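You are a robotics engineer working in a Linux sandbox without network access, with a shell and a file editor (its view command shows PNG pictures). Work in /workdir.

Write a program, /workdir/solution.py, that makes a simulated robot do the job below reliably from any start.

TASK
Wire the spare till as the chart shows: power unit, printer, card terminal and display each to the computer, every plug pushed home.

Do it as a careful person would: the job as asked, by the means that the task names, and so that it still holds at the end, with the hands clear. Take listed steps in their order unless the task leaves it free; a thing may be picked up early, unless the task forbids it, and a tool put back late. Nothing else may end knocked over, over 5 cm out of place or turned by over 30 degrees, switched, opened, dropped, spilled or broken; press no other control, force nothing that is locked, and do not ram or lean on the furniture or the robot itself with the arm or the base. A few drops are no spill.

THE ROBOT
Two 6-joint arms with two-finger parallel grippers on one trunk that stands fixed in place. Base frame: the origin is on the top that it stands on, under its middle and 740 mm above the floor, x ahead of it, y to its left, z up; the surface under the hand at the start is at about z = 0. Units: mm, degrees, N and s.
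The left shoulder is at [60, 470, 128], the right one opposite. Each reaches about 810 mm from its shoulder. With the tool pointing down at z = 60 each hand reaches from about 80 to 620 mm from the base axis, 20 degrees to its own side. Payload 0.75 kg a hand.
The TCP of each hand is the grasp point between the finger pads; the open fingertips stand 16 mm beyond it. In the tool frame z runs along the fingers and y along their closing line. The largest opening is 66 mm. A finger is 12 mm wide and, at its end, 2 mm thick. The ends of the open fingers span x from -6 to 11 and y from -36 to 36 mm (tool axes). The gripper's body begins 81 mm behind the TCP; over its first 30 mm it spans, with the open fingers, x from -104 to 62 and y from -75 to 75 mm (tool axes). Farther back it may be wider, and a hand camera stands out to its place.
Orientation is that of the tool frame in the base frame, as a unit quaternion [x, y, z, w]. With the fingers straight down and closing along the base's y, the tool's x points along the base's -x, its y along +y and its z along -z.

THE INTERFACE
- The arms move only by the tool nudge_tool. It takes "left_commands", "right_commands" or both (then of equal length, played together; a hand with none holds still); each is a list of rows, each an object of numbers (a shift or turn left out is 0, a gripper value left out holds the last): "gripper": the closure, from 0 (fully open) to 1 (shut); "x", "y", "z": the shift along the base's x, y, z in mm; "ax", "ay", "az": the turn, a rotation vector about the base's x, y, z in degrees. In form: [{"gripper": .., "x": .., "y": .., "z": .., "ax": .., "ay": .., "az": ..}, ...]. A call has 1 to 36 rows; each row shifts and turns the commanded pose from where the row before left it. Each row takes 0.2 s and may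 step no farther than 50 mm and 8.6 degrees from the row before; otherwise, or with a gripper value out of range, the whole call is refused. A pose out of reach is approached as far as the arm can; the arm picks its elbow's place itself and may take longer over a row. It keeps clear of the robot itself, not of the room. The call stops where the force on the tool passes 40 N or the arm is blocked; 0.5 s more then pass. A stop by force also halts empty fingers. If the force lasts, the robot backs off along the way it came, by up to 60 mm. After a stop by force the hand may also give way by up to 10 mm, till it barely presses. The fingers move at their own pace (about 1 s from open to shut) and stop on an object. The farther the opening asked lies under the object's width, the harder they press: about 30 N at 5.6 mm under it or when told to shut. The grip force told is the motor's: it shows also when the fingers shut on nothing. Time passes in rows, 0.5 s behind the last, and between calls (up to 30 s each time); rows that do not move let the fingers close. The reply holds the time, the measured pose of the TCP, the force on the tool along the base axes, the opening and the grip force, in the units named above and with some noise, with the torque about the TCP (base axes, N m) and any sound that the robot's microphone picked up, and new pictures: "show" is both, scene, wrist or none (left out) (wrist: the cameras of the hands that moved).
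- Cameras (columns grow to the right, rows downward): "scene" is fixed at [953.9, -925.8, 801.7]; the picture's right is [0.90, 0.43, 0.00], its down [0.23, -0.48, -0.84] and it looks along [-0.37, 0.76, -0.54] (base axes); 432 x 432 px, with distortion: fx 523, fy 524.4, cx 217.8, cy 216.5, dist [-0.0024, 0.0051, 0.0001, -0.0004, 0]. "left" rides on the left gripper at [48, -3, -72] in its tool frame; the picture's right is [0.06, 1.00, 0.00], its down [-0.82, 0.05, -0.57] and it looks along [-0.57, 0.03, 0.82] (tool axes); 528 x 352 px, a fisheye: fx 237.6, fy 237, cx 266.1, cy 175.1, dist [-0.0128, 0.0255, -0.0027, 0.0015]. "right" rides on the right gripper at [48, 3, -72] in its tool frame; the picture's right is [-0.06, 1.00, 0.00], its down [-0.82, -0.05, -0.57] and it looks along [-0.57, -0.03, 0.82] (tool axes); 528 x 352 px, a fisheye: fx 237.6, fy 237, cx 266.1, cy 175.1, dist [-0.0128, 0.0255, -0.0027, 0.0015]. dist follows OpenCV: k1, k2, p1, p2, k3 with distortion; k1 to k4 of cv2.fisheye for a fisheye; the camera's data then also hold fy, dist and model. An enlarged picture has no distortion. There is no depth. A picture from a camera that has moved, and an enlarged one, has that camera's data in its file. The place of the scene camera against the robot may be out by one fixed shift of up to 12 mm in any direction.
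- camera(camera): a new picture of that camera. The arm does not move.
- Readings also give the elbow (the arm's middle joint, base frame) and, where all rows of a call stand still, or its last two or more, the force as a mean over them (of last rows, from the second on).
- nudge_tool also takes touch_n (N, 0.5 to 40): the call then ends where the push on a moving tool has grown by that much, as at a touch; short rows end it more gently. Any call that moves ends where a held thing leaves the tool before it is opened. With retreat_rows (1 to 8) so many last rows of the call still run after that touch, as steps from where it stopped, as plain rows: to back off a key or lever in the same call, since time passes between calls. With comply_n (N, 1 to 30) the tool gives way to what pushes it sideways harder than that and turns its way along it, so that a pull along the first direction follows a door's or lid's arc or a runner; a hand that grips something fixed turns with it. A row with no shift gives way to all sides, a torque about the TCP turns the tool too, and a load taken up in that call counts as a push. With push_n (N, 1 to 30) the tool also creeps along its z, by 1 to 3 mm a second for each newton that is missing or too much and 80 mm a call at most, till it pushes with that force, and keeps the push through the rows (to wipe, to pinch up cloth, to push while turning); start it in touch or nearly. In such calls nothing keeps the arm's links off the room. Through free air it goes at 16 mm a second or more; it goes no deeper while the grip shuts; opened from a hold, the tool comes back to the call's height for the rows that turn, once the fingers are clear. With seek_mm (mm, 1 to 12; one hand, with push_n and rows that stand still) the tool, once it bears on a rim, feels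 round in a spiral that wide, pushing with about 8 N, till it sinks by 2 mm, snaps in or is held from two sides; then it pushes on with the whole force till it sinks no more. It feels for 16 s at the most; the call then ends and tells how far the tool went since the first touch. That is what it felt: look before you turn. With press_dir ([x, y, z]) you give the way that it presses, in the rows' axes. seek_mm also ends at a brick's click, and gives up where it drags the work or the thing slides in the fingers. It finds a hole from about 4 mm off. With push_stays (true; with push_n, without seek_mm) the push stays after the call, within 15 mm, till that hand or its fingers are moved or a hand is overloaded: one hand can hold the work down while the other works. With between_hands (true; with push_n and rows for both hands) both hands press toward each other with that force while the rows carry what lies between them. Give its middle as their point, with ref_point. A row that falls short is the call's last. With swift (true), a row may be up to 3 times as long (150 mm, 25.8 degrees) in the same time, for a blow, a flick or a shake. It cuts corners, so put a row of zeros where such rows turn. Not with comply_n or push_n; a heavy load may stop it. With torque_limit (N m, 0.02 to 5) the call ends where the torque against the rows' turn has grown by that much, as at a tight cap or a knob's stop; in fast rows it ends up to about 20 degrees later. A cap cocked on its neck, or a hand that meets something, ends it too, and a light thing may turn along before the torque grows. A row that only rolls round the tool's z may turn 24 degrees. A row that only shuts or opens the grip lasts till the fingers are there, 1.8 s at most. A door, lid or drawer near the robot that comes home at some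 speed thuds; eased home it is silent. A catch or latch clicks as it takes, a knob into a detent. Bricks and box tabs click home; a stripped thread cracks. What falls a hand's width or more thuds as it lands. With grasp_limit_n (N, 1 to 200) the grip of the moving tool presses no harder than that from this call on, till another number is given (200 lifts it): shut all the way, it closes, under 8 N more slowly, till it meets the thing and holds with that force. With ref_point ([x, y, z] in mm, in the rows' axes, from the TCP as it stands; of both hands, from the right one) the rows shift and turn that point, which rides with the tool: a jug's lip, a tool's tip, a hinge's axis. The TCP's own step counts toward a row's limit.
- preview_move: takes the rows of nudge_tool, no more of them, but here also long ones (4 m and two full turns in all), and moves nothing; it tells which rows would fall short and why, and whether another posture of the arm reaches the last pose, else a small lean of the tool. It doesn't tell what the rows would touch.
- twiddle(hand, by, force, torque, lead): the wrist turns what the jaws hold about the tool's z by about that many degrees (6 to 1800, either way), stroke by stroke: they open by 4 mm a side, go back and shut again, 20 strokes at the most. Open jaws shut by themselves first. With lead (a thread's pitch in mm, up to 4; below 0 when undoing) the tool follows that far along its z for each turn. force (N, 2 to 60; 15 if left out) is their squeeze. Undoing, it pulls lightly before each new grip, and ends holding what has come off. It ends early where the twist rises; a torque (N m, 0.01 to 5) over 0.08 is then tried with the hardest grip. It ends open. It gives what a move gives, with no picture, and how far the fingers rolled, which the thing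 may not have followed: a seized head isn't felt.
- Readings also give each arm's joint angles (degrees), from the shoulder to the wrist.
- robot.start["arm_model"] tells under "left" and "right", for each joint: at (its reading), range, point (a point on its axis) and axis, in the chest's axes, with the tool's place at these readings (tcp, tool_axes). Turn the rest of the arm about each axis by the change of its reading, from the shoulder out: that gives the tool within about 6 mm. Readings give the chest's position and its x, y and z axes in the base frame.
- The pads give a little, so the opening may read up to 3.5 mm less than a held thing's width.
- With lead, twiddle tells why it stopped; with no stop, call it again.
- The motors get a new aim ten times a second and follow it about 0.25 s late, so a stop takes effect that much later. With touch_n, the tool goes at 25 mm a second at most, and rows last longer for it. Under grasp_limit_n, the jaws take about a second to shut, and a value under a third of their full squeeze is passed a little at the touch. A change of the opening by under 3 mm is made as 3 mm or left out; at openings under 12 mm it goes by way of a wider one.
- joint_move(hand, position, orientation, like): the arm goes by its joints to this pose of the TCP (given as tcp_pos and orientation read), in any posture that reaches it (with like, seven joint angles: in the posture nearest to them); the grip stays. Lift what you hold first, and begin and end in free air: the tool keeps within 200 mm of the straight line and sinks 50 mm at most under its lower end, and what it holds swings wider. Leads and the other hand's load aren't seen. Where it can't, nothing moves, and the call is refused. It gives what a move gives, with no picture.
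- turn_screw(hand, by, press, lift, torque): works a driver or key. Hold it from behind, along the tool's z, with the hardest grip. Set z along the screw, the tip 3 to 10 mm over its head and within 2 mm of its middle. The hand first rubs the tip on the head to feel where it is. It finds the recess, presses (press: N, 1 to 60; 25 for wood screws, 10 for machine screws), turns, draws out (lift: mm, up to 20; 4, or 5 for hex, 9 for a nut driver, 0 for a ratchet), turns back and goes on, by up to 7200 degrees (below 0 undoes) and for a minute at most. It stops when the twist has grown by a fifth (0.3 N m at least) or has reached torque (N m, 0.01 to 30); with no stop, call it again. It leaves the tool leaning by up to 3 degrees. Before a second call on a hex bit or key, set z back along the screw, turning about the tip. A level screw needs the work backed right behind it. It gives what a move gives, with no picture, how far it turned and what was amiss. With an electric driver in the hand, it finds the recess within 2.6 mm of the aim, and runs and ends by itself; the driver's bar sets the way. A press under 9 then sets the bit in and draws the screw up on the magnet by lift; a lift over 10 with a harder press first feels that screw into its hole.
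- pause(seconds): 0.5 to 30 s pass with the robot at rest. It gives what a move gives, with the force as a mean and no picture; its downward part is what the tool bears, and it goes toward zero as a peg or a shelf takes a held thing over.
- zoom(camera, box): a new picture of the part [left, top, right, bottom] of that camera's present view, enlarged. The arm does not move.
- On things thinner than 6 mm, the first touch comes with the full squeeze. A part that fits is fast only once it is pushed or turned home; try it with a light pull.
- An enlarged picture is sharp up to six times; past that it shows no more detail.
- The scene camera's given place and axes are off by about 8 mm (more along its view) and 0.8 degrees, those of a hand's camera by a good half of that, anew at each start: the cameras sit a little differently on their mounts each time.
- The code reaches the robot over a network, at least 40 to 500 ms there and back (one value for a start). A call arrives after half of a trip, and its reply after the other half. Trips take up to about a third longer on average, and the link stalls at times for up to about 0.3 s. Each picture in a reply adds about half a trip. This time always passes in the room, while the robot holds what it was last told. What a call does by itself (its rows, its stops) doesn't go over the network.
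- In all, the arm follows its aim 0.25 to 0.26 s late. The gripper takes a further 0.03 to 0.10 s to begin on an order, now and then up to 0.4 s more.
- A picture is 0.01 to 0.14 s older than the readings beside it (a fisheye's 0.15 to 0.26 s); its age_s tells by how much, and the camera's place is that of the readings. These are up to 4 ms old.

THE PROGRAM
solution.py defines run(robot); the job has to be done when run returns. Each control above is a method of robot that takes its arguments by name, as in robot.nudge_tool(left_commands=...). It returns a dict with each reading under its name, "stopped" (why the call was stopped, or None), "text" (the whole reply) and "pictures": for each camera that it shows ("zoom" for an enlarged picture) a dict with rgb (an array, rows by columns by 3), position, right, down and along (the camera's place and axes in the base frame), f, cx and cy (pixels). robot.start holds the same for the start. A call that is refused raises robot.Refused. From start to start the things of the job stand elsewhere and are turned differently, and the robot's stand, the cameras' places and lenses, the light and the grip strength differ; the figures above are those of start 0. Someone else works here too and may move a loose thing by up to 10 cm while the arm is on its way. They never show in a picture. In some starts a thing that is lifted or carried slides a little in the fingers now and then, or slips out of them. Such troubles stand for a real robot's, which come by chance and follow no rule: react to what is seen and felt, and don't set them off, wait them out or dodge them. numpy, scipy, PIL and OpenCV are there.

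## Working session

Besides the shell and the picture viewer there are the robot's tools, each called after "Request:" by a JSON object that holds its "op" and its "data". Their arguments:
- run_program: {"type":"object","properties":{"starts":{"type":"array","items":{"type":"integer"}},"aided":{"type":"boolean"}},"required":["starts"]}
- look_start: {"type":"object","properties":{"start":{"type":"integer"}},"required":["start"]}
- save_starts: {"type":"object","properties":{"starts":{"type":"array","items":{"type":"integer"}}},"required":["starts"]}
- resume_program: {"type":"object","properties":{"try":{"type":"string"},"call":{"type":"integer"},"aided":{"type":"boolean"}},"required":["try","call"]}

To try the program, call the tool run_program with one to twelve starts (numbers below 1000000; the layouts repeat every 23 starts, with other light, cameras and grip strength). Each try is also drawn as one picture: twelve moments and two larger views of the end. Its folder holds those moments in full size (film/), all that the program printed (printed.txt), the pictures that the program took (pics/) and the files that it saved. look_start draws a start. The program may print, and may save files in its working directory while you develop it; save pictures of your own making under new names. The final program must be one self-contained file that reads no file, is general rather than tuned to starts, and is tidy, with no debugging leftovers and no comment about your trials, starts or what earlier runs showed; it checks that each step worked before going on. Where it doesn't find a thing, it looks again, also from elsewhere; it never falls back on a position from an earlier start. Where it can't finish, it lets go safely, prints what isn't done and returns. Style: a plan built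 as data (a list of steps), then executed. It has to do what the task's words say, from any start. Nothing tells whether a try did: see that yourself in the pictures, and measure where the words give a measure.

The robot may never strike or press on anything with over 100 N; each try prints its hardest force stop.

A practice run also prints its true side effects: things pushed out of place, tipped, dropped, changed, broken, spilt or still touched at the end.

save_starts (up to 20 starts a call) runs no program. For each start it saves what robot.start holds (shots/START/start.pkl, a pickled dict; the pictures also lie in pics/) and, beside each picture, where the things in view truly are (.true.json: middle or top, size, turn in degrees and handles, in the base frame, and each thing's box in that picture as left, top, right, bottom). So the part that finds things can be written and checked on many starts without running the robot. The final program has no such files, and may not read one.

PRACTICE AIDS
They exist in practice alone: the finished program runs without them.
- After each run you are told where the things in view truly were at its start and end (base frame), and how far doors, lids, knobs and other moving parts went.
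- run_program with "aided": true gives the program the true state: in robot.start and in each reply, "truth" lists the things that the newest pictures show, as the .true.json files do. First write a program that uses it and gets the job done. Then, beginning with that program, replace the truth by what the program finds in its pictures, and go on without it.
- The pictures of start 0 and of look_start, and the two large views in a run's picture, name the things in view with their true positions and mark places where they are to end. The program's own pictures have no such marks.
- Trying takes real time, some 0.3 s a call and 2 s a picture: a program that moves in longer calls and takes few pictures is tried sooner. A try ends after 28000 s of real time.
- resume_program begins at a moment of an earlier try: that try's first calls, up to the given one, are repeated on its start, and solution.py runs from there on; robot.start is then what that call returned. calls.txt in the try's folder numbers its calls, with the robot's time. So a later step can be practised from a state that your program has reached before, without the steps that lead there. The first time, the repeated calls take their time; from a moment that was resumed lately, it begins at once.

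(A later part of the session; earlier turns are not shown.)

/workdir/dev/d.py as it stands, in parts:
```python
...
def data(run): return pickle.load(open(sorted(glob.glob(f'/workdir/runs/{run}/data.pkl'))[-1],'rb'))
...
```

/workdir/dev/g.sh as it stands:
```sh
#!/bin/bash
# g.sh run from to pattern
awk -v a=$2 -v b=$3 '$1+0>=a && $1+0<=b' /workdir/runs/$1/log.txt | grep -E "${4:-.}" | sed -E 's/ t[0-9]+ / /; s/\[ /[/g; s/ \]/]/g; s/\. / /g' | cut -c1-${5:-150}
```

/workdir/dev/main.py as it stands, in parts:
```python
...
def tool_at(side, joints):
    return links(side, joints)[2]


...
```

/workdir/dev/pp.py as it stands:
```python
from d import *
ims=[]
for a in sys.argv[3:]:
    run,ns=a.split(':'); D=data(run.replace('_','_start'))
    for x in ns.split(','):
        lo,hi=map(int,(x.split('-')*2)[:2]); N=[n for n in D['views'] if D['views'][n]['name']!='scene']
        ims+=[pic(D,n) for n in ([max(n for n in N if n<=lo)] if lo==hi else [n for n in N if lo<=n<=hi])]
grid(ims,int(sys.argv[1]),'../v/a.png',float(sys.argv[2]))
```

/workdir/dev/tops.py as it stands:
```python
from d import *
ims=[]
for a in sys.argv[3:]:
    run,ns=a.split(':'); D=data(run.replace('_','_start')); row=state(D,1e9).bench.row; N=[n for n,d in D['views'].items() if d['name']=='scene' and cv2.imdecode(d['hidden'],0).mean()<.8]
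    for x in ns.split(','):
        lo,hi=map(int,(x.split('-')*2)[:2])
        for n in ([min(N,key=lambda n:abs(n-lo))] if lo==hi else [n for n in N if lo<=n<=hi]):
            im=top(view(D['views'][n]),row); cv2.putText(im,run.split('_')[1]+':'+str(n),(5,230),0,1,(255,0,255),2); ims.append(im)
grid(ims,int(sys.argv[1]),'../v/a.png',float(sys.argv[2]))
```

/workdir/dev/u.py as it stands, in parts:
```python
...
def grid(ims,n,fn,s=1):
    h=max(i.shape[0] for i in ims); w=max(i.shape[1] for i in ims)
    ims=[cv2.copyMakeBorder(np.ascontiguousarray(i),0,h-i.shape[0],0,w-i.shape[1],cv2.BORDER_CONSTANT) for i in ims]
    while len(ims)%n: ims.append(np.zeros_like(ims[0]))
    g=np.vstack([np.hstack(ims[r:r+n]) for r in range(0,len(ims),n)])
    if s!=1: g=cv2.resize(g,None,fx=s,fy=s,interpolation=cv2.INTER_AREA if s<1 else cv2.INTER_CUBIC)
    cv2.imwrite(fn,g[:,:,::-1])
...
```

View /workdir/runs/030_start3/film.png

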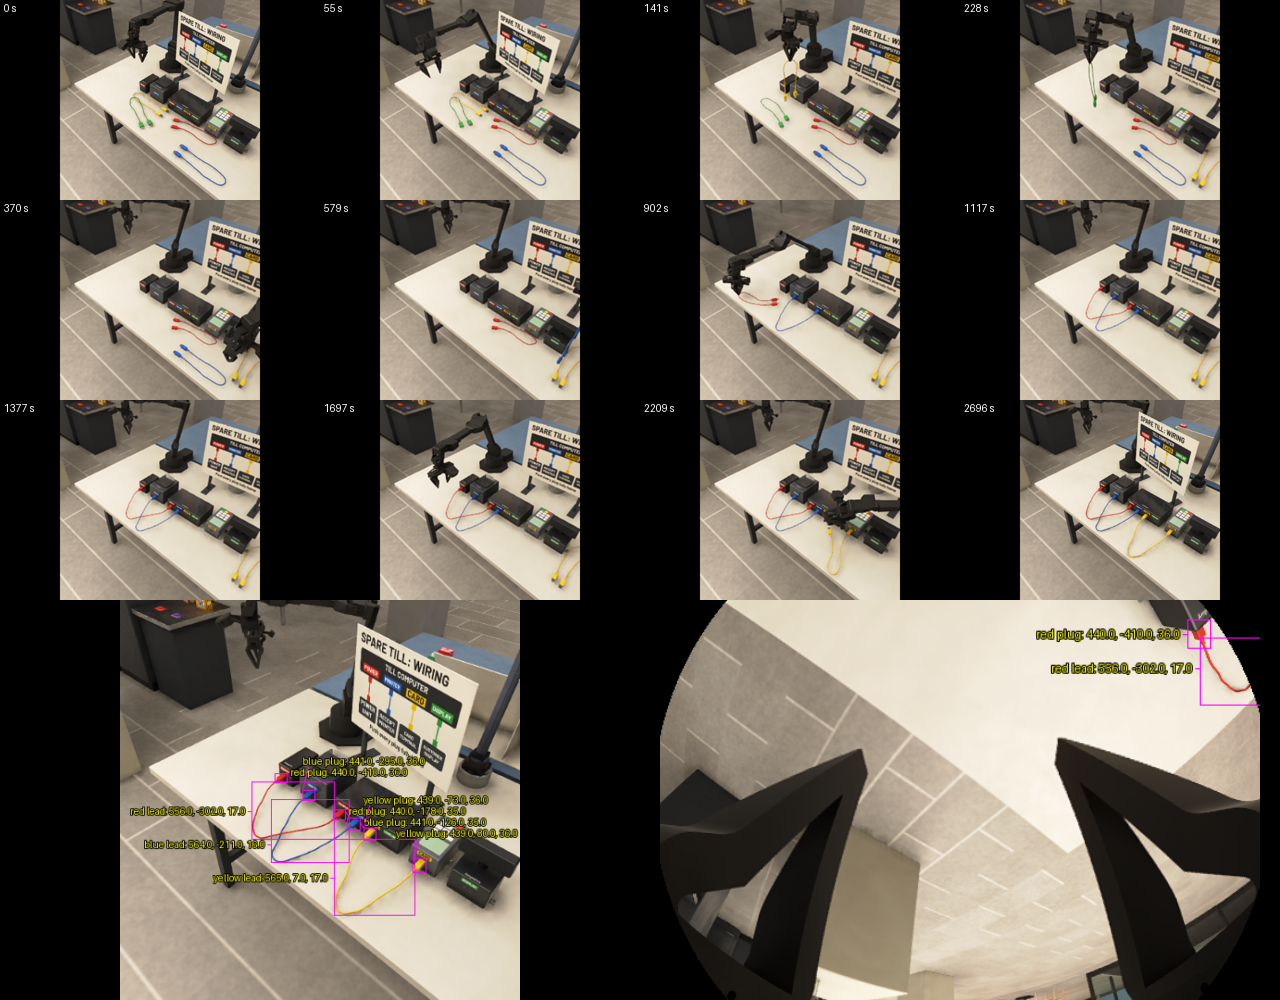

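```bash
cd /workdir/dev; ./g.sh 030_start3 60 400 'HAUL|cord|pinched|!|PRINT|snags' 260; echo; ./g.sh 030_start9 60 400 'HAUL|PICK|cord|pinched|!|PRINT|snags' 230
```

```text
84 snags {'red': np.int64(0), 'blue': np.int64(0), 'yellow': np.int64(1), 'green': np.int64(11)}
93 HAUL right yellow 2.02 0.17 [477.1 -439.7] [-9.5 90 0.] to [495 -242 255.] False
99 cord [-1.8 6.8 3.] 0.68
102 pinched 2.00 [1.1 5.3 0.6] [0 1.8 4.5]
119 HAUL left yellow 0.82 0.15 [557.9 -24.9] [-5.1 90 -12.] to [553 318 0.] True
124 cord [0 0 0.] 0.86
127 pinched 2.30 [6.6 4.7 3.1] [-10.9 13.6 6.5]
144 HAUL right green 2.58 0.14 [573.7 -448.2] [22.7 90 0.] to [495 -242 255.] False
149 cord [-2.2 4.9 3.] 0.69
152 pinched 2.30 [-1.4 2.3 0.4] [-8.6 0.6 4.1]
169 HAUL left green 2.98 0.41 [568.2 -24.8] [-10.3 90 -36.] to [402 477 150.] True
174 cord [2 0 0.] 0.73
177 pinched 2.30 [4.1 3.4 3.1] [-0.7 1.7 3.8]
180 ! stopped in row 23 (left hand): the arm was blocked (forearm on something outside); the commanded pose is now the measured one
180 PRINT Setback in trying to clear the green lead away: stopped in row 23 (left hand): the arm was blocked (forearm on something outside); the commanded pose is now the measured one
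229 PRINT Setback in trying to clear the green lead away: the lead is out of sight or out of reach
273 HAUL left green 0.55 0.55 [443.1 494.1] [0 90 0.] to TUG False
278 cord [0 4 0.] 0.99
280 PRINT Setback in trying to clear the green lead away: something keeps the fingers off the cord
328 HAUL left green 0.20 0.20 [446.9 488.2] [0 -90 0.] to TUG False
333 cord [-2 0 0.] 1.00
335 ! stopped in row 5 (left hand): the force on the tool passed its limit at 48 N (the readings are from after the stop); the commanded pose is now the measured one
335 PRINT Setback in trying to clear the green lead away: stopped in row 5 (left hand): the force on the tool passed its limit at 48 N (the readings are from after the stop); the commanded pose is now the measured one
340 PRINT Not done
349 HAUL left blue 2.37 0.11 [602.2 259.1] [-7.1 -90 0.] to [493 238 105.] False
355 cord [0 0 0.] 0.76
358 pinched 2.30 [0.1 4.5 3.7] [1.7 0 14.1]
375 HAUL right blue 1.41 0.27 [559.9 14.9] [4.4 -90 -24.] to [570 -242 105.] True
380 cord [-4 4 0.] 0.94
382 PRINT Setback in trying to lay the blue lead before its sockets: something keeps the fingers off the cord
396 HAUL right blue 1.69 0.41 [559.9 14.9] [4.5 -90 -24.] to [570 -262 105.] True

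67 snags {'red': np.int64(0), 'blue': np.int64(0), 'yellow': np.int64(0), 'green': np.int64(0)}
76 HAUL left green 1.68 0.08 [-17.8 342.7] [-9 -90 0.] to [7 212 120.] False
82 cord [4 0 0.] 0.80
84 PRINT Setback in trying to clear the green lead away: something keeps the fingers off the cord
97 HAUL left green 1.70 0.09 [-17.8 342.7] [-8.8 -90 0.] to [7 212 120.] False
103 cord [4 0 0.] 0.81
105 PRINT Setback in trying to clear the green lead away: something keeps the fingers off the cord
118 HAUL left green 1.92 0.20 [-17.8 342.7] [-8.7 -90 0.] to [7 212 120.] False
124 cord [4 0 0.] 0.81
126 PRINT Setback in trying to clear the green lead away: something keeps the fingers off the cord
139 HAUL left green 1.84 0.22 [-14.6 342.2] [-19.4 -90 0.] to [7 212 120.] False
145 cord [4 0 0.] 0.90
147 PRINT Setback in trying to clear the green lead away: something keeps the fingers off the cord
151 PRINT Not done
160 HAUL left yellow 1.72 0.19 [154.4 322.1] [-3.3 -90 12.] to [112 211 90.] False
165 cord [2 0 0.] 0.74
168 pinched 0.00 [0.8 -0.4 6.4] [-1 0.4 10.9]
172 pinched 2.40 [-0.6 1.6 8.6] [1.1 0.5 3.1]
191 HAUL right yellow 1.41 0.28 [106.9 -12.4] [-37.5 -90 12.] to [274 -469 60.] True
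196 cord [0 -2 0.] 0.76
199 pinched 3.20 [1.7 0.5 3.8] [-0.1 -1.1 7.9]
218 HAUL right blue 1.50 0.09 [25.6 -328.2] [-11.2 90 0.] to [5 -228 240.] False
224 cord [0 0 0.] 0.81
226 PRINT Setback in trying to lay the blue lead before its sockets: something keeps the fingers off the cord
239 HAUL right blue 1.68 0.20 [38.5 -327.2] [26.6 90 0.] to [5 -228 240.] False
245 cord [0 0 0.] 0.86
247 PRINT Setback in trying to lay the blue lead before its sockets: something keeps the fingers off the cord
260 HAUL right blue 1.76 0.28 [40.7 -326.5] [31.9 90 0.] to [5 -228 240.] False
266 cord [0 0 0.] 0.89
268 PRINT Setback in trying to lay the blue lead before its sockets: something keeps the fingers off the cord
281 HAUL right blue 1.59 0.12 [32.1 -328.7] [6.4 90 0.] to [5 -228 240.] False
287 cord [0 0 0.] 0.84
289 PRINT Setback in trying to lay the blue lead before its sockets: something keeps the fingers off the cord
293 PRINT Not done
302 PICK right blue [6 -101 90.] [-2 180 0 0 0.]
319 ! thud
326 ! stopped (right hand): the force on the tool passed its limit at 81 N (the readings are from after the stop); the commanded pose is now the measured one
335 PICK right blue [3 -72 61.] [-2 180 25 0 0.]
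337 ! stopped in row 4 (right hand): the force on the tool passed its limit at 48 N (the readings are from after the stop); the commanded pose is now the measured one
337 PRINT Setback in trying to connect the printer: stopped in row 4 (right hand): the force on the tool passed its limit at 48 N (the readings are from after the stop); the commanded pose is now the measured one
338 ! stopped in row 4 (right hand): the force on the tool passed its limit at 45 N (the readings are from after the stop); the commanded pose is now the measured one
340 ! stopped in row 4 (right hand): the force on the tool passed its limit at 47 N (the readings are from after the stop); the commanded pose is now the measured one
341 Traceback (most recent call last): File "/workdir/dev/main.py", line 1583, in attempt skill(self, *arguments) ~~~~~^^^^^^^^^^^^^^^^^^ File "/workdir/dev/main.py", line 1998, in connect hold = self.pick(arm, colour, plug, grip)
```

```bash
cd /workdir/dev; cat d.py; sed -n 178,182p ../runs/030_start3/calls.txt | cut -c1-300; cat > j.py <<'E'
from d import *
for a in sys.argv[1:]:
    run,ns=a.split(':'); D=data(run.replace('_','_start')); lo,hi=map(int,ns.split('-')); print(a)
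    for l in D['lag']:
        for s,v in l.items():
            if len(v)>1 and lo<=v[5]<=hi: print(v[5],s[0],v[1].round(),'miss',(v[1]-v[3][-1]).round(1),tool_at(s,v[1])[:3,3].round())
E
python j.py 030_3:170-190 030_3:274-283 030_3:376-383 030_9:80-86 | sed -E 's/\. / /g; s/ +/ /g'
```

```text
import sys,glob,pickle,cv2,numpy as np
import main as M
from main import *
from u import grid
np.set_printoptions(precision=2,suppress=True,linewidth=200)
M.DBG=print
def data(run): return pickle.load(open(sorted(glob.glob(f'/workdir/runs/{run}/data.pkl'))[-1],'rb'))
def view(d):
    v=View(dict(rgb=cv2.imdecode(np.frombuffer(d['jpg'],np.uint8),1)[...,::-1],f=d['focal'],cx=d['centre'][0]+.5,cy=d['centre'][1]+.5),1,d['pose']); v.hidden=cv2.imdecode(d['hidden'],0); return v
def state(D,n): return pickle.loads(D['ck'][max(k for k in D['ck'] if k<=n)])[0]
def rgb(v,g=.8): return np.ascontiguousarray((255*(np.clip(v.img,0,255)/255)**g).astype(np.uint8))
def dots(im,uv,col=(255,0,255)):
    for p in uv: cv2.circle(im,tuple(np.clip(p,-1e4,1e4).round().astype(int)),1,col,-1)
def top(v,row,y=560,k=1.6):
    yy,xx=np.meshgrid(np.arange(-y,y,k),np.arange(-90,290,k))
    return np.ascontiguousarray(sample(v.img,v.project(apply(row,np.stack([xx,yy,0*xx+3],-1))),0).clip(0,255).astype(np.uint8))
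def pic(D,n):
    d=D['views'][n]; v=view(d); im=rgb(v)
    for kind,a,r in d.get('fits',[]):
        if kind=='plug': dots(im,v.project(apply(r[0],plug_outline(a[0],(inverse(r[0])@v.pose)[:3,3],3)[0])))
        else: dots(im,v.project(apply(r[0],np.r_[rim_outline(a[0])[0],LABEL_OUTLINE[0]])),(0,255,255))
    if d['name']=='scene': im=cv2.resize(im,(528,528),interpolation=cv2.INTER_AREA)
    cv2.putText(im,str(n),(5,30),0,1,(255,0,255),2); return im
if __name__=='__main__':
    # d.py RUN cols scale calls... | d.py RUN cols scale scene [from to]
    ims=[]
    for run in sorted(glob.glob('/workdir/runs/'+sys.argv[1])):
      D=data(run.split('/')[-1]); a=sys.argv[4:]
      if a[0] in ('scene','last'):
        row=state(D,1e9).bench.row; lo,hi=map(int,a[1:]) if a[1:] else (0,1e9)
        N=[n for n,d in D['views'].items() if d['name']=='scene' and lo<=n<=hi]
        for n in N[-1:] if a[0]=='last' else N:
                im=top(view(D['views'][n]),row); cv2.putText(im,run.split('start')[1]+':'+str(n),(5,30),0,1,(255,0,255),2)
                if (im.max(2)>0).mean()>.5: ims.append(im)
      else:
        for x in a:
            lo,hi=map(int,(x.split('-')*2)[:2]); ims+=[pic(D,n) for n in D['views'] if lo<=n<=hi and (lo==hi or D['views'][n]['name']!='scene')]
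    grid(ims,int(sys.argv[2]),'/workdir/v/a.png',float(sys.argv[3]))
178 278.5 s nudge_tool
179 286.2 s nudge_tool
180 291.4 s nudge_tool
181 293.2 s nudge_tool
182 294.9 s nudge_tool
030_3:170-190
171 l [-49 57 37 22 53 -41.] miss [-0.3 -0 1.5 -0 -0.6 -0.5] [557 -18 70.]
172 l [-49 58 38 23 50 -42.] miss [ 0 0.4 -0.9 -0.3 0.5 0.5] [562 -17 54.]
175 l [-49 61 36 23 49 -43.] miss [ 0.1 0.3 -0.8 0 -0.2 -0.2] [567 -18 30.]
176 l [-49 61 38 24 48 -43.] miss [ 0.1 -0.4 0.2 0.1 -0 0.2] [565 -16 16.]
178 l [ -57 58 31 123 30 -154.] miss [ 0 -0.3 1.2 -0.2 -0.2 -0.3] [ 545 -118 296.]
182 l [-54 67 20 155 119 144.] miss [-0 1.8 -3.4 0.8 -1 1 ] [409 113 356.]
183 l [-54 66 23 154 121 143.] miss [-0 0.7 -0.9 0.2 -0.3 -0.1] [409 113 355.]
184 l [ 47 -12 93 -1 97 0.] miss [ 1.2 -0.1 -2.3 -0.1 1.2 1 ] [267 686 282.]
030_3:274-283
275 l [ 4 12 104 -1 66 -3.] miss [-0 0.6 -0.5 -0.1 0.4 0.1] [444 495 80.]
276 l [ 4 13 107 -1 61 -3.] miss [-0 -0.2 0.1 -0 0.1 -0.3] [442 495 58.]
279 l [ 4 16 109 -1 56 -2.] miss [-0.2 -0.4 0.5 -0.1 -0.4 0.2] [442 498 28.]
280 l [ 4 16 109 -1 55 -2.] miss [-0.1 -1.9 -0.4 -0.1 1.4 0.5] [444 498 27.]
282 l [ 5 13 106 -0 61 -2.] miss [ 0.1 1.4 -0.4 0 -0.8 -0.5] [448 505 62.]
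283 l [ 5 11 104 -0 64 -2.] miss [ 0.1 -0.3 0.5 0 -0.6 0 ] [448 506 81.]
030_3:376-383
377 r [ 50 57 32 -20 60 45.] miss [ 0.4 1.4 -2.6 0.8 1.9 -0.7] [547 17 83.]
378 r [ 49 57 40 -22 53 47.] miss [ 0 0.9 1.1 -0.2 -0.3 0.4] [548 10 42.]
381 r [ 49 58 38 -21 53 47.] miss [-0.5 -1.3 0.5 0.4 -0.5 -0.5] [552 15 46.]
382 r [ 50 59 39 -22 51 49.] miss [-0.2 -1.1 0.3 -0 -0.8 0.5] [551 18 30.]
030_9:80-86
80 l [-122 -33 152 0 62 68.] miss [-0.1 -1.6 -1.1 0.2 2.7 -0.1] [-16 347 66.]
83 l [-122 -32 152 0 62 68.] miss [-1.4 -6.5 -5 0.2 11.6 -1.4] [-16 347 66.]
84 l [-122 -32 152 0 61 68.] miss [-1.4 -9.4 -6.2 0.2 15.3 -1.4] [-17 345 63.]
85 l [-122 -36 149 0 66 68.] miss [-0.2 -1.4 -0.3 -0.1 0.3 0.3] [-19 344 86.]
```

```bash
cd /workdir/dev; for a in "8 60 520" "13 60 720" "21 340 700"; do set -- $a; echo "== $1"; ./g.sh 030_start$1 $2 $3 'HAUL|pinched|!|PRINT' 110 | grep -v snap| sed 's/Setback in trying to.*: //'; done; ./g.sh 030_start13 921 1030 'HAUL|pinched|!|PRINT' 110
```

```text
== 8
89 HAUL right green 1.65 0.14 [494.6 -272.4] [-11.3 -90 12.] to [554 -209 285.] False
97 pinched 2.60 [1.8 -1.7 3.7] [2.5 -0.3 12.2]
114 HAUL left green 0.70 0.14 [498 15.8] [-10 -90 0.] to [554 371 0.] True
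123 pinched 2.90 [3 0.6 5.3] [-6.9 7.7 8.2]
139 HAUL right yellow 2.03 0.13 [583.3 -404.] [7 -90 0.] to [494 -209 270.] False
147 pinched 2.30 [0.9 -2.6 4.] [1.4 0.1 10.]
164 HAUL left yellow 1.30 0.18 [500.4 20.3] [-7.6 -90 12.] to [539 531 120.] True
173 pinched 2.60 [2.5 0.8 5.5] [-0.7 0.5 7.5]
190 HAUL left blue 1.81 0.09 [664.5 285.4] [6 90 0.] to [494 211 90.] False
198 pinched 2.60 [2.5 8.8 6.1] [-0.5 2 14.5]
215 HAUL right blue 0.86 0.17 [498 -23.7] [-3.3 90 0.] to [509 -149 90.] True
224 pinched 2.60 [3.5 -1.2 3.2] [-1 -1.9 4.3]
335 HAUL left red 1.78 0.14 [632.2 284.2] [-0.6 90 0.] to [494 211 90.] False
343 pinched 3.10 [-2.2 -2.6 6.2] [-20.9 6.9 12.8]
360 HAUL right red 0.83 0.16 [506.2 -14.3] [14.2 90 0.] to [524 -309 120.] True
369 pinched 2.60 [4.1 4.5 3.6] [-0.7 -1.6 1.4]
481 HAUL left green 0.93 0.21 [322.5 362.3] [46.2 90 0.] to [509 171 225.] True
489 ! stopped in row 1 (left hand): the force on the tool passed its limit at 50 N (the readings are from afte
489 pinched 9.40 [-6.6 -0.6 5.5] [-3.6 0.3 7.9]
493 ! stopped in row 1 (left hand): the force on the tool passed its limit at 48 N (the readings are from afte
493 pinched 8.30 [-3.8 -0 8.3] [-0.5 0.6 0.4]
497 pinched 2.90 [-1.5 -0.2 0.7] [-1 0.4 4.7]
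== 13
87 HAUL right green 1.74 0.08 [582.4 -476.8] [15.9 90 0.] to [525 -219 269.] False
95 pinched 0.00 [-0.2 -0.9 -0.7] [2.3 -0.7 2.7]
99 pinched 2.80 [3.1 -5.8 2.] [8.9 -1.3 7.]
115 HAUL left green 0.86 0.20 [536.5 4.1] [-2.5 90 -12.] to [397 363 179.] True
123 pinched 3.20 [1.9 3.8 4.] [-9.1 11.3 8.9]
140 HAUL right yellow 2.24 0.16 [523.6 -384.5] [-10.5 90 12.] to [525 -219 269.] False
149 pinched 0.00 [1.1 0.7 -0.] [-1.3 0.6 7.9]
153 pinched 3.00 [-1 -6.3 1.4] [-5.3 -2.2 11.3]
169 HAUL left yellow 1.19 0.20 [528.6 5.3] [-4.7 90 -12.] to [458 462 29.] True
177 pinched 3.00 [3.8 5.2 4.] [-5.5 5.8 7.4]
193 HAUL left blue 0.22 0.22 [654.1 249.1] [0 -90 12.] to TUG False
201 PRINT something keeps the fingers off the cord
214 HAUL left blue 0.32 0.32 [647.8 244.1] [0 -90 12.] to TUG False
222 pinched 2.80 [0.8 1.7 3.3] [-9.3 3 6.9]
238 HAUL left blue 1.86 0.15 [566.7 268.3] [3 90 0.] to [486 242 104.] False
246 pinched 2.80 [1.4 -0 2.7] [-1.1 -0.9 2.2]
263 HAUL right blue 0.69 0.14 [557.8 22.4] [11.1 -90 0.] to [496 -159 119.] True
271 pinched 0.00 [-1.1 1.6 -2.8] [3.7 3.3 4.8]
275 pinched 0.00 [-1.4 -0.6 -0.1] [2.4 0.9 2.5]
279 pinched 0.00 [-0.8 -0.9 -1.3] [7.3 6.9 0.1]
280 PRINT the fingers did not get the cord alone
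293 HAUL right blue 0.79 0.16 [555 24.4] [1.8 -90 -12.] to [496 -179 119.] True
301 pinched 0.00 [1 -2.5 -0.8] [-0.2 -0.7 2.6]
305 pinched 0.00 [-3.9 3.5 0.8] [6.2 6.1 0.1]
309 pinched 0.00 [-1.7 -0.9 -2.] [5.2 4.7 -4.]
310 PRINT the fingers did not get the cord alone
323 HAUL right blue 0.84 0.19 [550.7 22.9] [-0.4 -90 -24.] to [496 -199 119.] True
331 pinched 0.00 [-0.9 -0.5 -0.3] [-9.2 -9.4 1.2]
335 pinched 2.80 [-0.2 -0 0.4] [-3.7 -2.9 3.]
452 HAUL left red 1.92 0.26 [444.3 167.2] [-18.3 -90 -24.] to [535 210 90.] False
461 pinched 3.00 [1.9 0.2 2.7] [2.5 -0.4 7.6]
477 HAUL right red 0.82 0.15 [551.4 -17.] [13.8 -90 -12.] to [520 -310 120.] True
485 pinched 2.80 [3.4 -3.1 3.2] [-2.2 -2.3 4.8]
600 HAUL left green 0.43 0.43 [651 354.4] [0 90 0.] to TUG False
608 pinched 7.20 [2.7 3.1 5.6] [-12.3 3.1 8.2]
612 pinched 2.80 [3.4 4.6 10.2] [4.9 0 13.9]
628 HAUL left green 0.73 0.06 [532.2 302.7] [30.5 -90 0.] to [521 192 240.] True
636 pinched 2.40 [0.2 -2.6 2.5] [0.6 -0.4 12.2]
643 ! thud, thud
== 21
351 HAUL left red 1.81 0.09 [593 411.7] [-8.7 90 0.] to [502 209 90.] False
359 pinched 2.40 [0.4 -1 3.2] [-4.3 0.2 8.3]
373 HAUL right red 0.90 0.18 [468.7 -49.6] [6.1 -90 24.] to [517 -211 120.] True
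380 PRINT something keeps the fingers off the cord
390 HAUL right red 1.21 0.26 [465.4 -46.5] [5 90 -36.] to [517 -211 135.] True
397 PRINT something keeps the fingers off the cord
408 HAUL right red 1.16 0.32 [473.5 -52.9] [13 -90 24.] to [517 -211 105.] True
415 PRINT something keeps the fingers off the cord
425 HAUL right red 1.22 0.41 [508 -48.5] [-2.5 -90 0.] to [532 -211 105.] True
430 PRINT the cord is not where it was seen
433 PRINT Not done
629 HAUL left green 0.66 0.66 [333.1 431.8] [0 -90 12.] to TUG False
639 pinched 2.80 [0.6 2 3.3] [-7.7 1.7 21.]
641 ! stopped in row 3 (left hand): the force on the tool passed its limit at 40 N (the readings are from afte
641 PRINT the force 
663 HAUL left green 0.74 0.74 [380 494.] [0 -90 24.] to TUG False
671 pinched 2.40 [-1 -1 3.6] [-2.9 -1.9 15.6]
684 HAUL left green 1.81 1.10 [450 372.6] [37.7 -90 24.] to [537 247 239.] True
692 pinched 2.40 [0.5 -0.4 3.8] [0.1 -1.6 11.7]
921 PRINT Not done
929 HAUL left yellow 3.07 0.28 [287.8 331.7] [81 90 12.] to [506 72 225.] True
938 pinched 3.40 [0.5 -3.8 3.7] [-4.5 0.8 18.5]
939 ! stopped in row 11 (left hand): the force on the tool passed its limit at 40 N (the readings are from aft
939 PRINT Setback in trying to lay the yellow lead before its sockets: stopped in row 11 (left hand): the forc
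953 HAUL left yellow 3.34 0.32 [311.6 355.2] [-61 90 24.] to [506 72 225.] True
961 pinched 2.80 [-0.1 0.4 2.7] [-1.5 4.2 17.4]
1027 ! stopped in row 15 (right hand): the force on the tool passed its limit at 49 N (the readings are from a
1027 PRINT Setback in trying to connect the card terminal: stopped in row 15 (right hand): the force on the to
```

```bash
cd /workdir/dev; python tops.py 2 1.0 030_13:135,187,595,622,650,925 030_8:476 030_21:368,430,615; cp ../v/a.png ../v/b.png; python pp.py 5 .5 030_8:487 030_13:269,299,329,606,634 030_21:379,636,668,690
```

```text
(no output)
```

View /workdir/v/b.png

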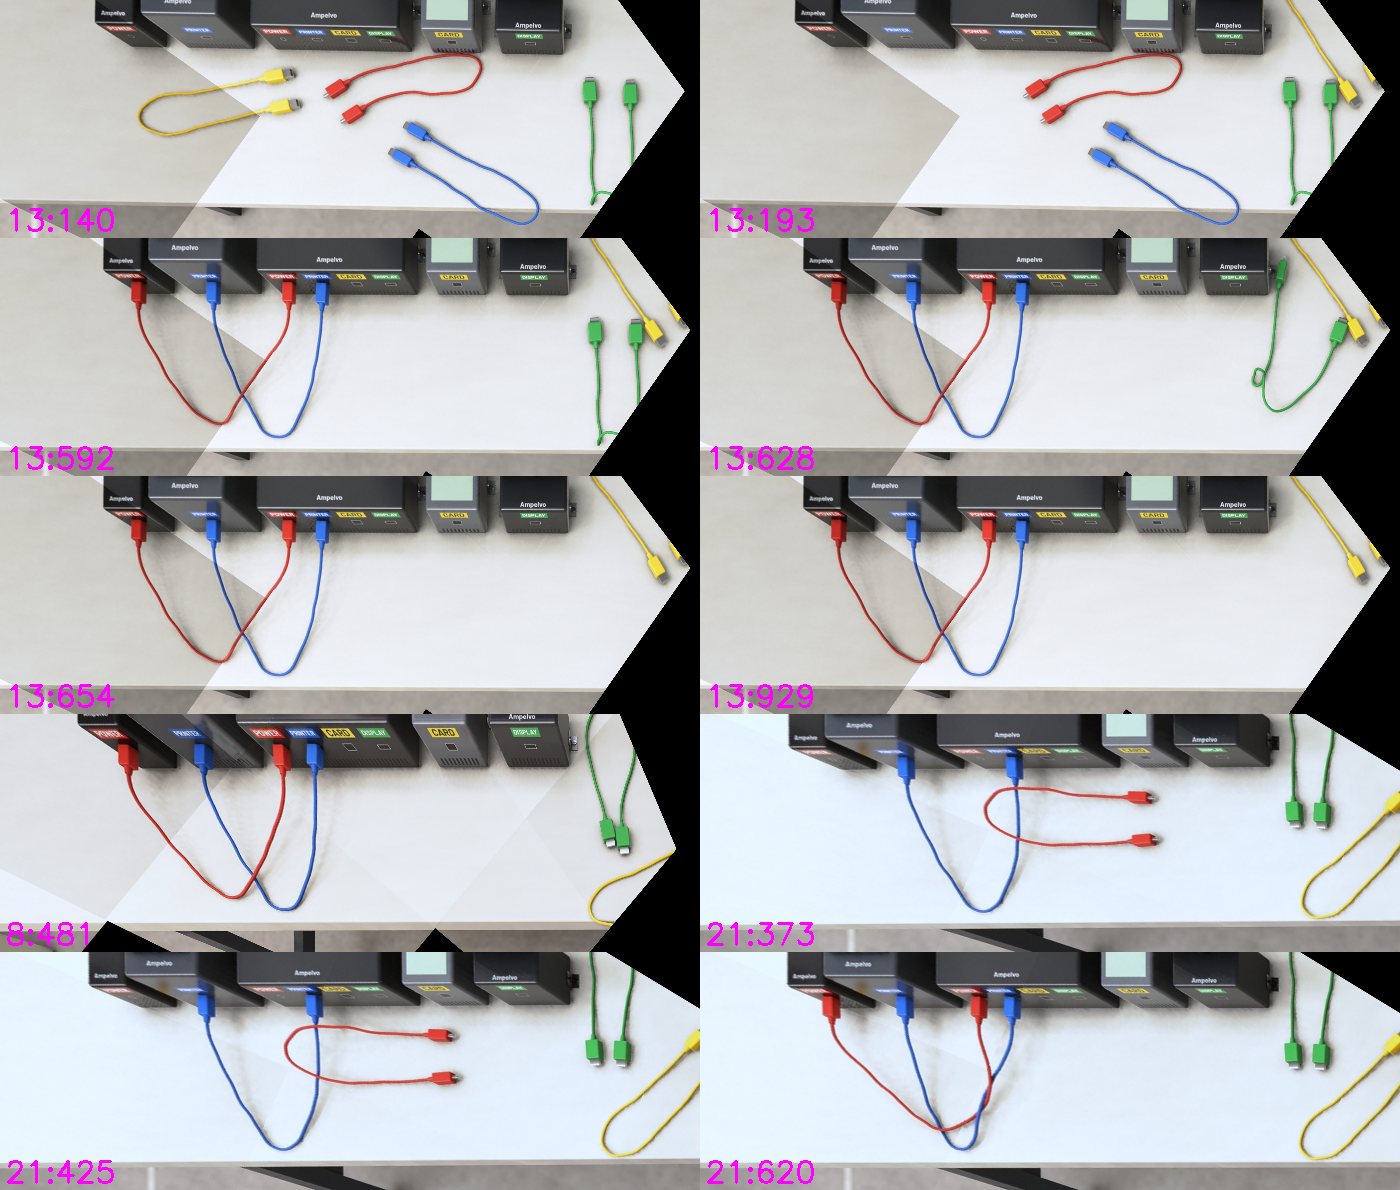

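View /workdir/v/a.png

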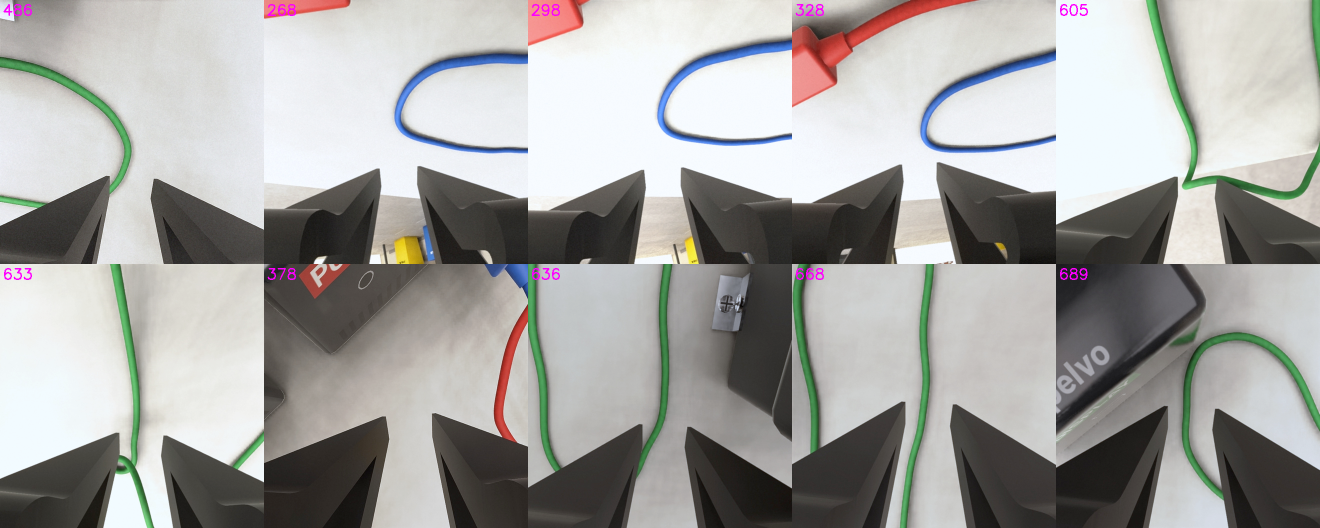

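```bash
cd /workdir/dev; python j.py 030_13:636-646 030_13:1022-1030 030_9:312-336 | sed -E 's/\. / /g; s/ +/ /g'; ./g.sh 030_start13 1000 1027 'PICK|hold|PLUG|!' 130;  ./g.sh 030_start9 300 337 'PICK|hold|PUT|!' 130; sed -n 317,327p ../runs/030_start9/calls.txt | tr '\n' ' '; ./g.sh 030_start20 480 690 'PICK|hold|PLUG|PRINT|!|withdraw|enter' 130; ./g.sh 030_start8 1875 1890 '!|chart' 250;  python tops.py 2 1.0 030_13:85,113 030_9:300,333
```

```text
030_13:636-646
637 l [-10 26 41 -0 83 3.] miss [-0.2 -0.7 1.8 0.3 -1.6 -0.2] [613 370 321.]
639 l [-35 25 40 -0 92 139.] miss [-0.1 -0.1 0.9 -0.1 -0.1 0.1] [494 160 316.]
640 l [ -8 53 43 -0 82 166.] miss [ 0 -0.7 1.3 -0 -0.9 0.1] [633 386 25.]
642 l [ -8 53 37 -0 89 166.] miss [-0 0.5 -0.5 -0 0.2 -0 ] [632 386 62.]
643 l [ -8 53 33 -0 93 166.] miss [ 0 -0.1 0.4 0 -0.4 -0 ] [633 386 82.]
645 l [ 45 -13 95 -0 94 -5.] miss [-0.1 -1.3 -0.2 0 -0.1 0.1] [275 681 279.]
030_13:1022-1030
1022 r [ 49 57 26 -10 90 -132.] miss [-0 -1.8 2.6 -0.1 -1.3 -0.1] [482 -34 85.]
1023 r [ 49 61 21 -10 90 -132.] miss [-0 0.9 -1.8 -0.1 0.3 0.2] [487 -29 63.]
1024 r [ 49 61 25 -10 88 -131.] miss [-0 0.1 -0.5 -0.2 0.7 0 ] [485 -31 51.]
1028 r [ 42 61 25 11 100 -139.] miss [ 0.1 0.1 -3.7 -0 2.3 0.6] [458 -62 46.]
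1030 r [ 42 58 25 12 103 -138.] miss [-0.1 -0 1.6 0.1 -1.1 -0.3] [451 -62 78.]
030_9:312-336
313 r [ 99 11 112 -2 59 -166.] miss [ 0.2 1.9 0.8 -0.2 -0.4 0.3] [ 6 -114 45.]
315 r [ 99 2 98 -2 82 -167.] miss [ 0.2 -0.3 0.4 -0.1 -0 -0.2] [ 6 -116 173.]
316 r [ 96 11 86 0 82 -158.] miss [ 11 -38.5 63.1 -6.1 -16 -32.1] [ 18 -58 172.]
317 r [ 96 14 86 0 86 -158.] miss [ 10.9 -34.1 39.7 -5.9 9.5 -30.1] [ 19 -69 153.]
318 r [ 100 18 86 -1 88 -160.] miss [ 14.8 -31.5 34.7 -7.3 17.3 -31.2] [ -4 -74 125.]
320 r [ 100 19 85 -1 88 -160.] miss [ 0.9 1.5 5.1 -0.2 -6.6 -0.3] [-10 -72 129.]
321 r [ 99 19 84 -1 89 -163.] miss [ -1.7 -8.6 60.5 -0.2 -52.3 -3.1] [ 2 -68 133.]
323 r [123 -16 114 5 74 -73.] miss [167.3 -11.4 49.5 6 -44 -77.5] [-116 -229 195.]
325 r [154 34 61 -22 85 58.] miss [197.9 46.1 -34.1 -20.8 -9.8 53.8] [-369 -173 133.]
1007 PICK right yellow [485 -56 225.] [-9 0 10 0 -18.]
1020 hold [-12.7 0.1 2.6 11.9 0.4 0.6] gap 15.00 ([482 -66 31 -153 90.] [502 138 6 139 90.])
1020 PLUG right (yellow computer)
1025 hold [-12.9 0.1 1.7 -30 0.7 0.1] gap 15.00 ([479 -26 30 179 48.] [503 136 6 134 90.])
1027 ! stopped in row 15 (right hand): the force on the tool passed its limit at 49 N (the readings are from after the stop); the 
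302 PICK right blue [6 -101 90.] [-2 180 0 0 0.]
314 hold [-2.1 -0.1 -0.8 -0.4 -0.7 0.1] gap 14.80 ([6 -110 32 90 88.] [53 -104 6 90 90.])
314 PUT right [95.6 122.1 20.6 -168.7 -0.4 35.8]
319 ! thud
326 ! stopped (right hand): the force on the tool passed its limit at 81 N (the readings are from after the stop); the commanded p
335 PICK right blue [3 -72 61.] [-2 180 25 0 0.]
337 ! stopped in row 4 (right hand): the force on the tool passed its limit at 48 N (the readings are from after the stop); the co
317 484.4 s nudge_tool 318 486.6 s nudge_tool 319 487.6 s nudge_tool 320 488.4 s nudge_tool 321 489.4 s nudge_tool 322 490.2 s nudge_tool 323 493.0 s nudge_tool 324 496.5 s nudge_tool 325 499.5 s nudge_tool 326 502.6 s joint_move 327 502.7 s zoom 490 PICK left green [543 139 251.] [-2 0 12 5 0.]
505 PRINT Setback in trying to connect the display: the plug is not in the fingers
519 PICK left green [523 129 232.] [-9 0 -2 0 0.]
533 hold [-10.4 -0.1 0.6 -0.6 0.3 -0.] gap 19.70 ([518 127 40 -128 90.] [533 71 6 -127 90.])
533 PLUG left (green display)
538 hold [-10.5 -0.1 0.9 -0.2 0.3 0.3] gap 19.70 ([473 201 35 -180 91.] [533 71 6 -127 90.])
541 hold [-10.5 -0.1 0.9 -0.2 0.3 0.3] gap 19.70 ([466 200 37 -180 89.] [533 71 6 -127 90.])
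548 enter 0 [1 -0.2 0.3]
549 enter 3 [2.2 -0.4 0.4]
550 enter 6 [2.2 -0.5 0.4]
551 enter 9 [2.9 -0.3 0.4]
556 ! snap
570 PICK left green [538 73 233.] [-2 180 -37 5 -18.]
584 hold [-1 0.2 1.6 36.9 1.1 0.] gap 19.70 ([441 200 36 -180 90.] [528 73 30 -144 90.])
612 PICK right green [485 -52 190.] [-9 0 10 0 0.]
623 hold [-8.5 0.1 -0 10.7 0.1 0.2] gap 19.70 ([441 200 36 -180 90.] [479 -56 36 -170 90.])
623 PLUG right (green computer)
628 hold [-8.5 0.1 0.2 11.1 0.2 0.2] gap 19.70 ([441 200 36 -180 90.] [474 -22 46 -180 87.])
631 hold [-8.5 0.1 0.2 11 0.1 0.2] gap 19.70 ([441 200 36 -180 90.] [467 -24 35 179 89.])
637 enter 0 [0.6 1.2 0.3]
638 enter 3 [1.4 1 0.5]
639 enter 6 [2.3 0.8 0.3]
640 enter 9 [2.4 0.9 0.2]
647 ! stopped in row 2 (right hand): the force on the tool passed its limit at 40 N (the readings are from after the stop); the co
656 withdraw True [-41.8 36.7 4.1]
660 hold [-7.3 0.1 2.7 8.2 0.1 0.2] gap 19.70 ([441 200 36 -180 90.] [475 -24 30 -180 85.])
663 hold [-7.3 0.1 2.7 8.5 0.1 0.2] gap 19.70 ([441 200 36 -180 90.] [464 -23 34 -180 87.])
670 enter 0 [0.4 0.7 0.8]
671 enter 3 [1 1.2 0.8]
672 enter 6 [2.4 0.8 0.9]
673 enter 9 [2.5 0.9 0.9]
677 ! snap
1881 ! stopped in row 5 (left hand): the held thing left the tool; the commanded pose is now the measured one
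1887 PRINT Setback in trying to put the chart back: stopped in row 5 (left hand): the held thing left the tool; the commanded pose is now the measured one
```

View /workdir/v/a.png

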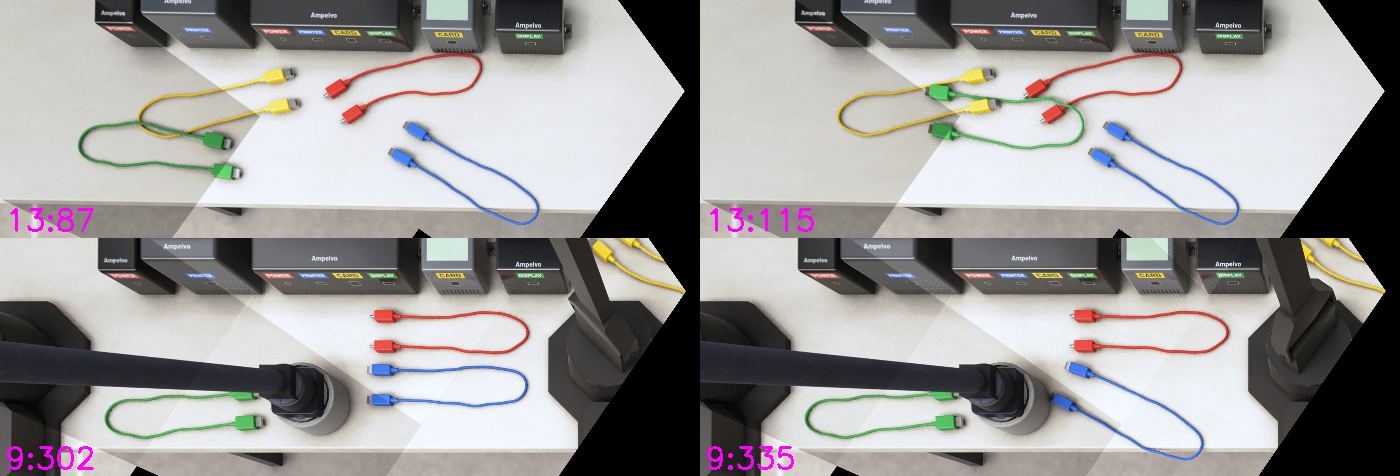

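```bash
cd /workdir/dev; python j.py 030_13:121-131 | sed -E 's/\. / /g; s/ +/ /g'; sed -n 123,130p ../runs/030_start13/calls.txt | tr '\n' ' '; sed -n 636,644p ../runs/030_start13/calls.txt | tr '\n' ' '; cat z.py
cat > ../solution.py <<'E'
def run(robot):
    robot.camera(camera="left")
    for i in range(3):
        robot.zoom(camera="scene", box=[232,150,432,432])
    robot.camera(camera="left")
E
```

```text
030_13:121-131
121 l [-46 58 37 10 61 -54.] miss [ 0.2 -0.6 0.8 -0.1 -0.7 -0.4] [545 11 36.]
122 l [-46 58 38 11 60 -55.] miss [ 0.1 -0.5 0.1 0.3 0.2 -0.3] [545 11 23.]
124 l [-53 44 38 28 25 -79.] miss [ 0.2 1.6 -0.2 -1 0 0.7] [538 -93 296.]
125 l [-12 -5 70 -12 110 71.] miss [-0.4 -0.7 1.1 0.4 -1 0.1] [365 365 361.]
127 l [ -6 51 47 -12 79 83.] miss [-0 -1.9 1.5 -0 -1 0.1] [631 366 37.]
129 l [ -6 50 40 -12 87 82.] miss [-0 0.8 -0.9 0 0.4 0.3] [631 366 75.]
130 l [ -6 50 38 -12 89 82.] miss [-0 -0.1 -0.6 0.1 0.7 -0 ] [631 366 88.]
131 l [ 45 -12 95 0 94 -6.] miss [-0.3 -0.1 0.5 0.1 -0.2 -0.3] [273 686 270.]
123 218.9 s nudge_tool 124 224.2 s nudge_tool 125 231.5 s nudge_tool 126 239.6 s nudge_tool 127 240.8 s nudge_tool 128 242.0 s nudge_tool 129 244.1 s nudge_tool 130 245.2 s nudge_tool 636 1180.9 s nudge_tool 637 1186.2 s nudge_tool 638 1194.3 s nudge_tool 639 1196.6 s nudge_tool 640 1204.6 s nudge_tool 641 1205.9 s nudge_tool 642 1207.9 s nudge_tool 643 1208.9 s nudge_tool 644 1217.0 s nudge_tool """z.py RUN cols scale: pictures saved by an experiment"""
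import sys,glob,cv2
from u import grid
grid([cv2.imread(f)[...,::-1] for f in sorted(glob.glob(f'/workdir/runs/{sys.argv[1]}/s_*.png'))],int(sys.argv[2]),'../v/a.png',float(sys.argv[3]))
```

Request:
{"op": "resume_program", "data": {"try": "030_start13", "call": 125, "aided": true}}

```text
start 13: the program ran to its end; ended at 234 s after 5 calls; force stops 0; side effects: spare green lead is still touched; picture: runs/031_start13/film.png
truly, at the start (base frame, mm): red lead middle [464.0, 74.0, 3.0]; red plug middle [526.0, -32.0, 6.0], turned -146.0 degrees; red plug middle [487.0, -59.0, 6.0], turned -146.0 degrees; blue lead middle [636.0, 173.0, 3.0]; blue plug middle [595.0, 48.0, 6.0], turned 152.0 degrees; blue plug middle [553.0, 71.0, 6.0], turned 152.0 degrees; yellow lead middle [522.0, -279.0, 3.0]; yellow plug middle [516.0, -146.0, 6.0], turned 13.0 degrees; yellow plug middle [468.0, -155.0, 6.0], turned 14.0 degrees; green lead middle [584.0, -371.0, 4.0]; green plug middle [621.0, -235.0, 6.0], turned -7.0 degrees; green plug middle [573.0, -250.0, 6.0], turned -12.0 degrees; wiring chart middle [150.0, -180.0, 210.0], turned 96.0 degrees
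truly, at the end (base frame, mm): red lead middle [464.0, 74.0, 3.0]; red plug middle [526.0, -32.0, 6.0], turned -146.0 degrees; red plug middle [487.0, -59.0, 6.0], turned -146.0 degrees; blue lead middle [636.0, 173.0, 3.0]; blue plug middle [595.0, 48.0, 6.0], turned 152.0 degrees; blue plug middle [553.0, 71.0, 6.0], turned 152.0 degrees; yellow lead middle [520.0, -278.0, 3.0]; yellow plug middle [517.0, -144.0, 6.0], turned 13.0 degrees; yellow plug middle [468.0, -155.0, 6.0], turned 11.0 degrees; green lead middle [370.0, 374.0, 254.0]; green plug middle [374.0, 402.0, 124.0], turned 86.0 degrees; green plug middle [378.0, 341.0, 123.0], turned 86.0 degrees
```

Request:
{"op": "resume_program", "data": {"try": "030_start13", "call": 126, "aided": true}}

```text
start 13: the program ran to its end; ended at 242 s after 5 calls; force stops 0; side effects: spare green lead is still touched; picture: runs/032_start13/film.png
truly, at the start (base frame, mm): red lead middle [464.0, 74.0, 3.0]; red plug middle [526.0, -32.0, 6.0], turned -146.0 degrees; red plug middle [487.0, -59.0, 6.0], turned -146.0 degrees; blue lead middle [636.0, 173.0, 3.0]; blue plug middle [595.0, 48.0, 6.0], turned 152.0 degrees; blue plug middle [553.0, 71.0, 6.0], turned 152.0 degrees; yellow lead middle [522.0, -279.0, 3.0]; yellow plug middle [516.0, -146.0, 6.0], turned 13.0 degrees; yellow plug middle [468.0, -155.0, 6.0], turned 14.0 degrees; green lead middle [584.0, -371.0, 4.0]; green plug middle [621.0, -235.0, 6.0], turned -7.0 degrees; green plug middle [573.0, -250.0, 6.0], turned -12.0 degrees; wiring chart middle [150.0, -180.0, 210.0], turned 96.0 degrees
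truly, at the end (base frame, mm): red lead middle [464.0, 74.0, 3.0]; red plug middle [526.0, -32.0, 6.0], turned -146.0 degrees; red plug middle [487.0, -59.0, 6.0], turned -146.0 degrees; blue lead middle [636.0, 173.0, 3.0]; blue plug middle [595.0, 48.0, 6.0], turned 152.0 degrees; blue plug middle [553.0, 71.0, 6.0], turned 152.0 degrees; yellow lead middle [520.0, -278.0, 3.0]; yellow plug middle [517.0, -144.0, 6.0], turned 13.0 degrees; yellow plug middle [468.0, -155.0, 6.0], turned 11.0 degrees; green lead middle [602.0, 378.0, 12.0]; green plug middle [488.0, 407.0, 6.0], turned 91.0 degrees; green plug middle [485.0, 342.0, 6.0], turned 93.0 degrees
```

```bash
cd /workdir/dev; ls ../runs/031_start13/pics ../runs/032_start13/pics | grep png | tr '\n' ' '; python - <<'E'
import glob,cv2
from u import grid
f=lambda r:sorted(glob.glob(f'/workdir/runs/{r}/pics/*.png'))
F=[f('031_start13')[-2],f('031_start13')[-1],f('032_start13')[-2],f('032_start13')[-1]]
grid([cv2.resize(cv2.imread(x),(500,400))[...,::-1] for x in F],4,'../v/a.png',.7)
E
```

```text
154_left.png 155_zoom.png 156_zoom.png 157_zoom.png 158_left.png 156_left.png 157_zoom.png 158_zoom.png 159_zoom.png 160_left.png 
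```

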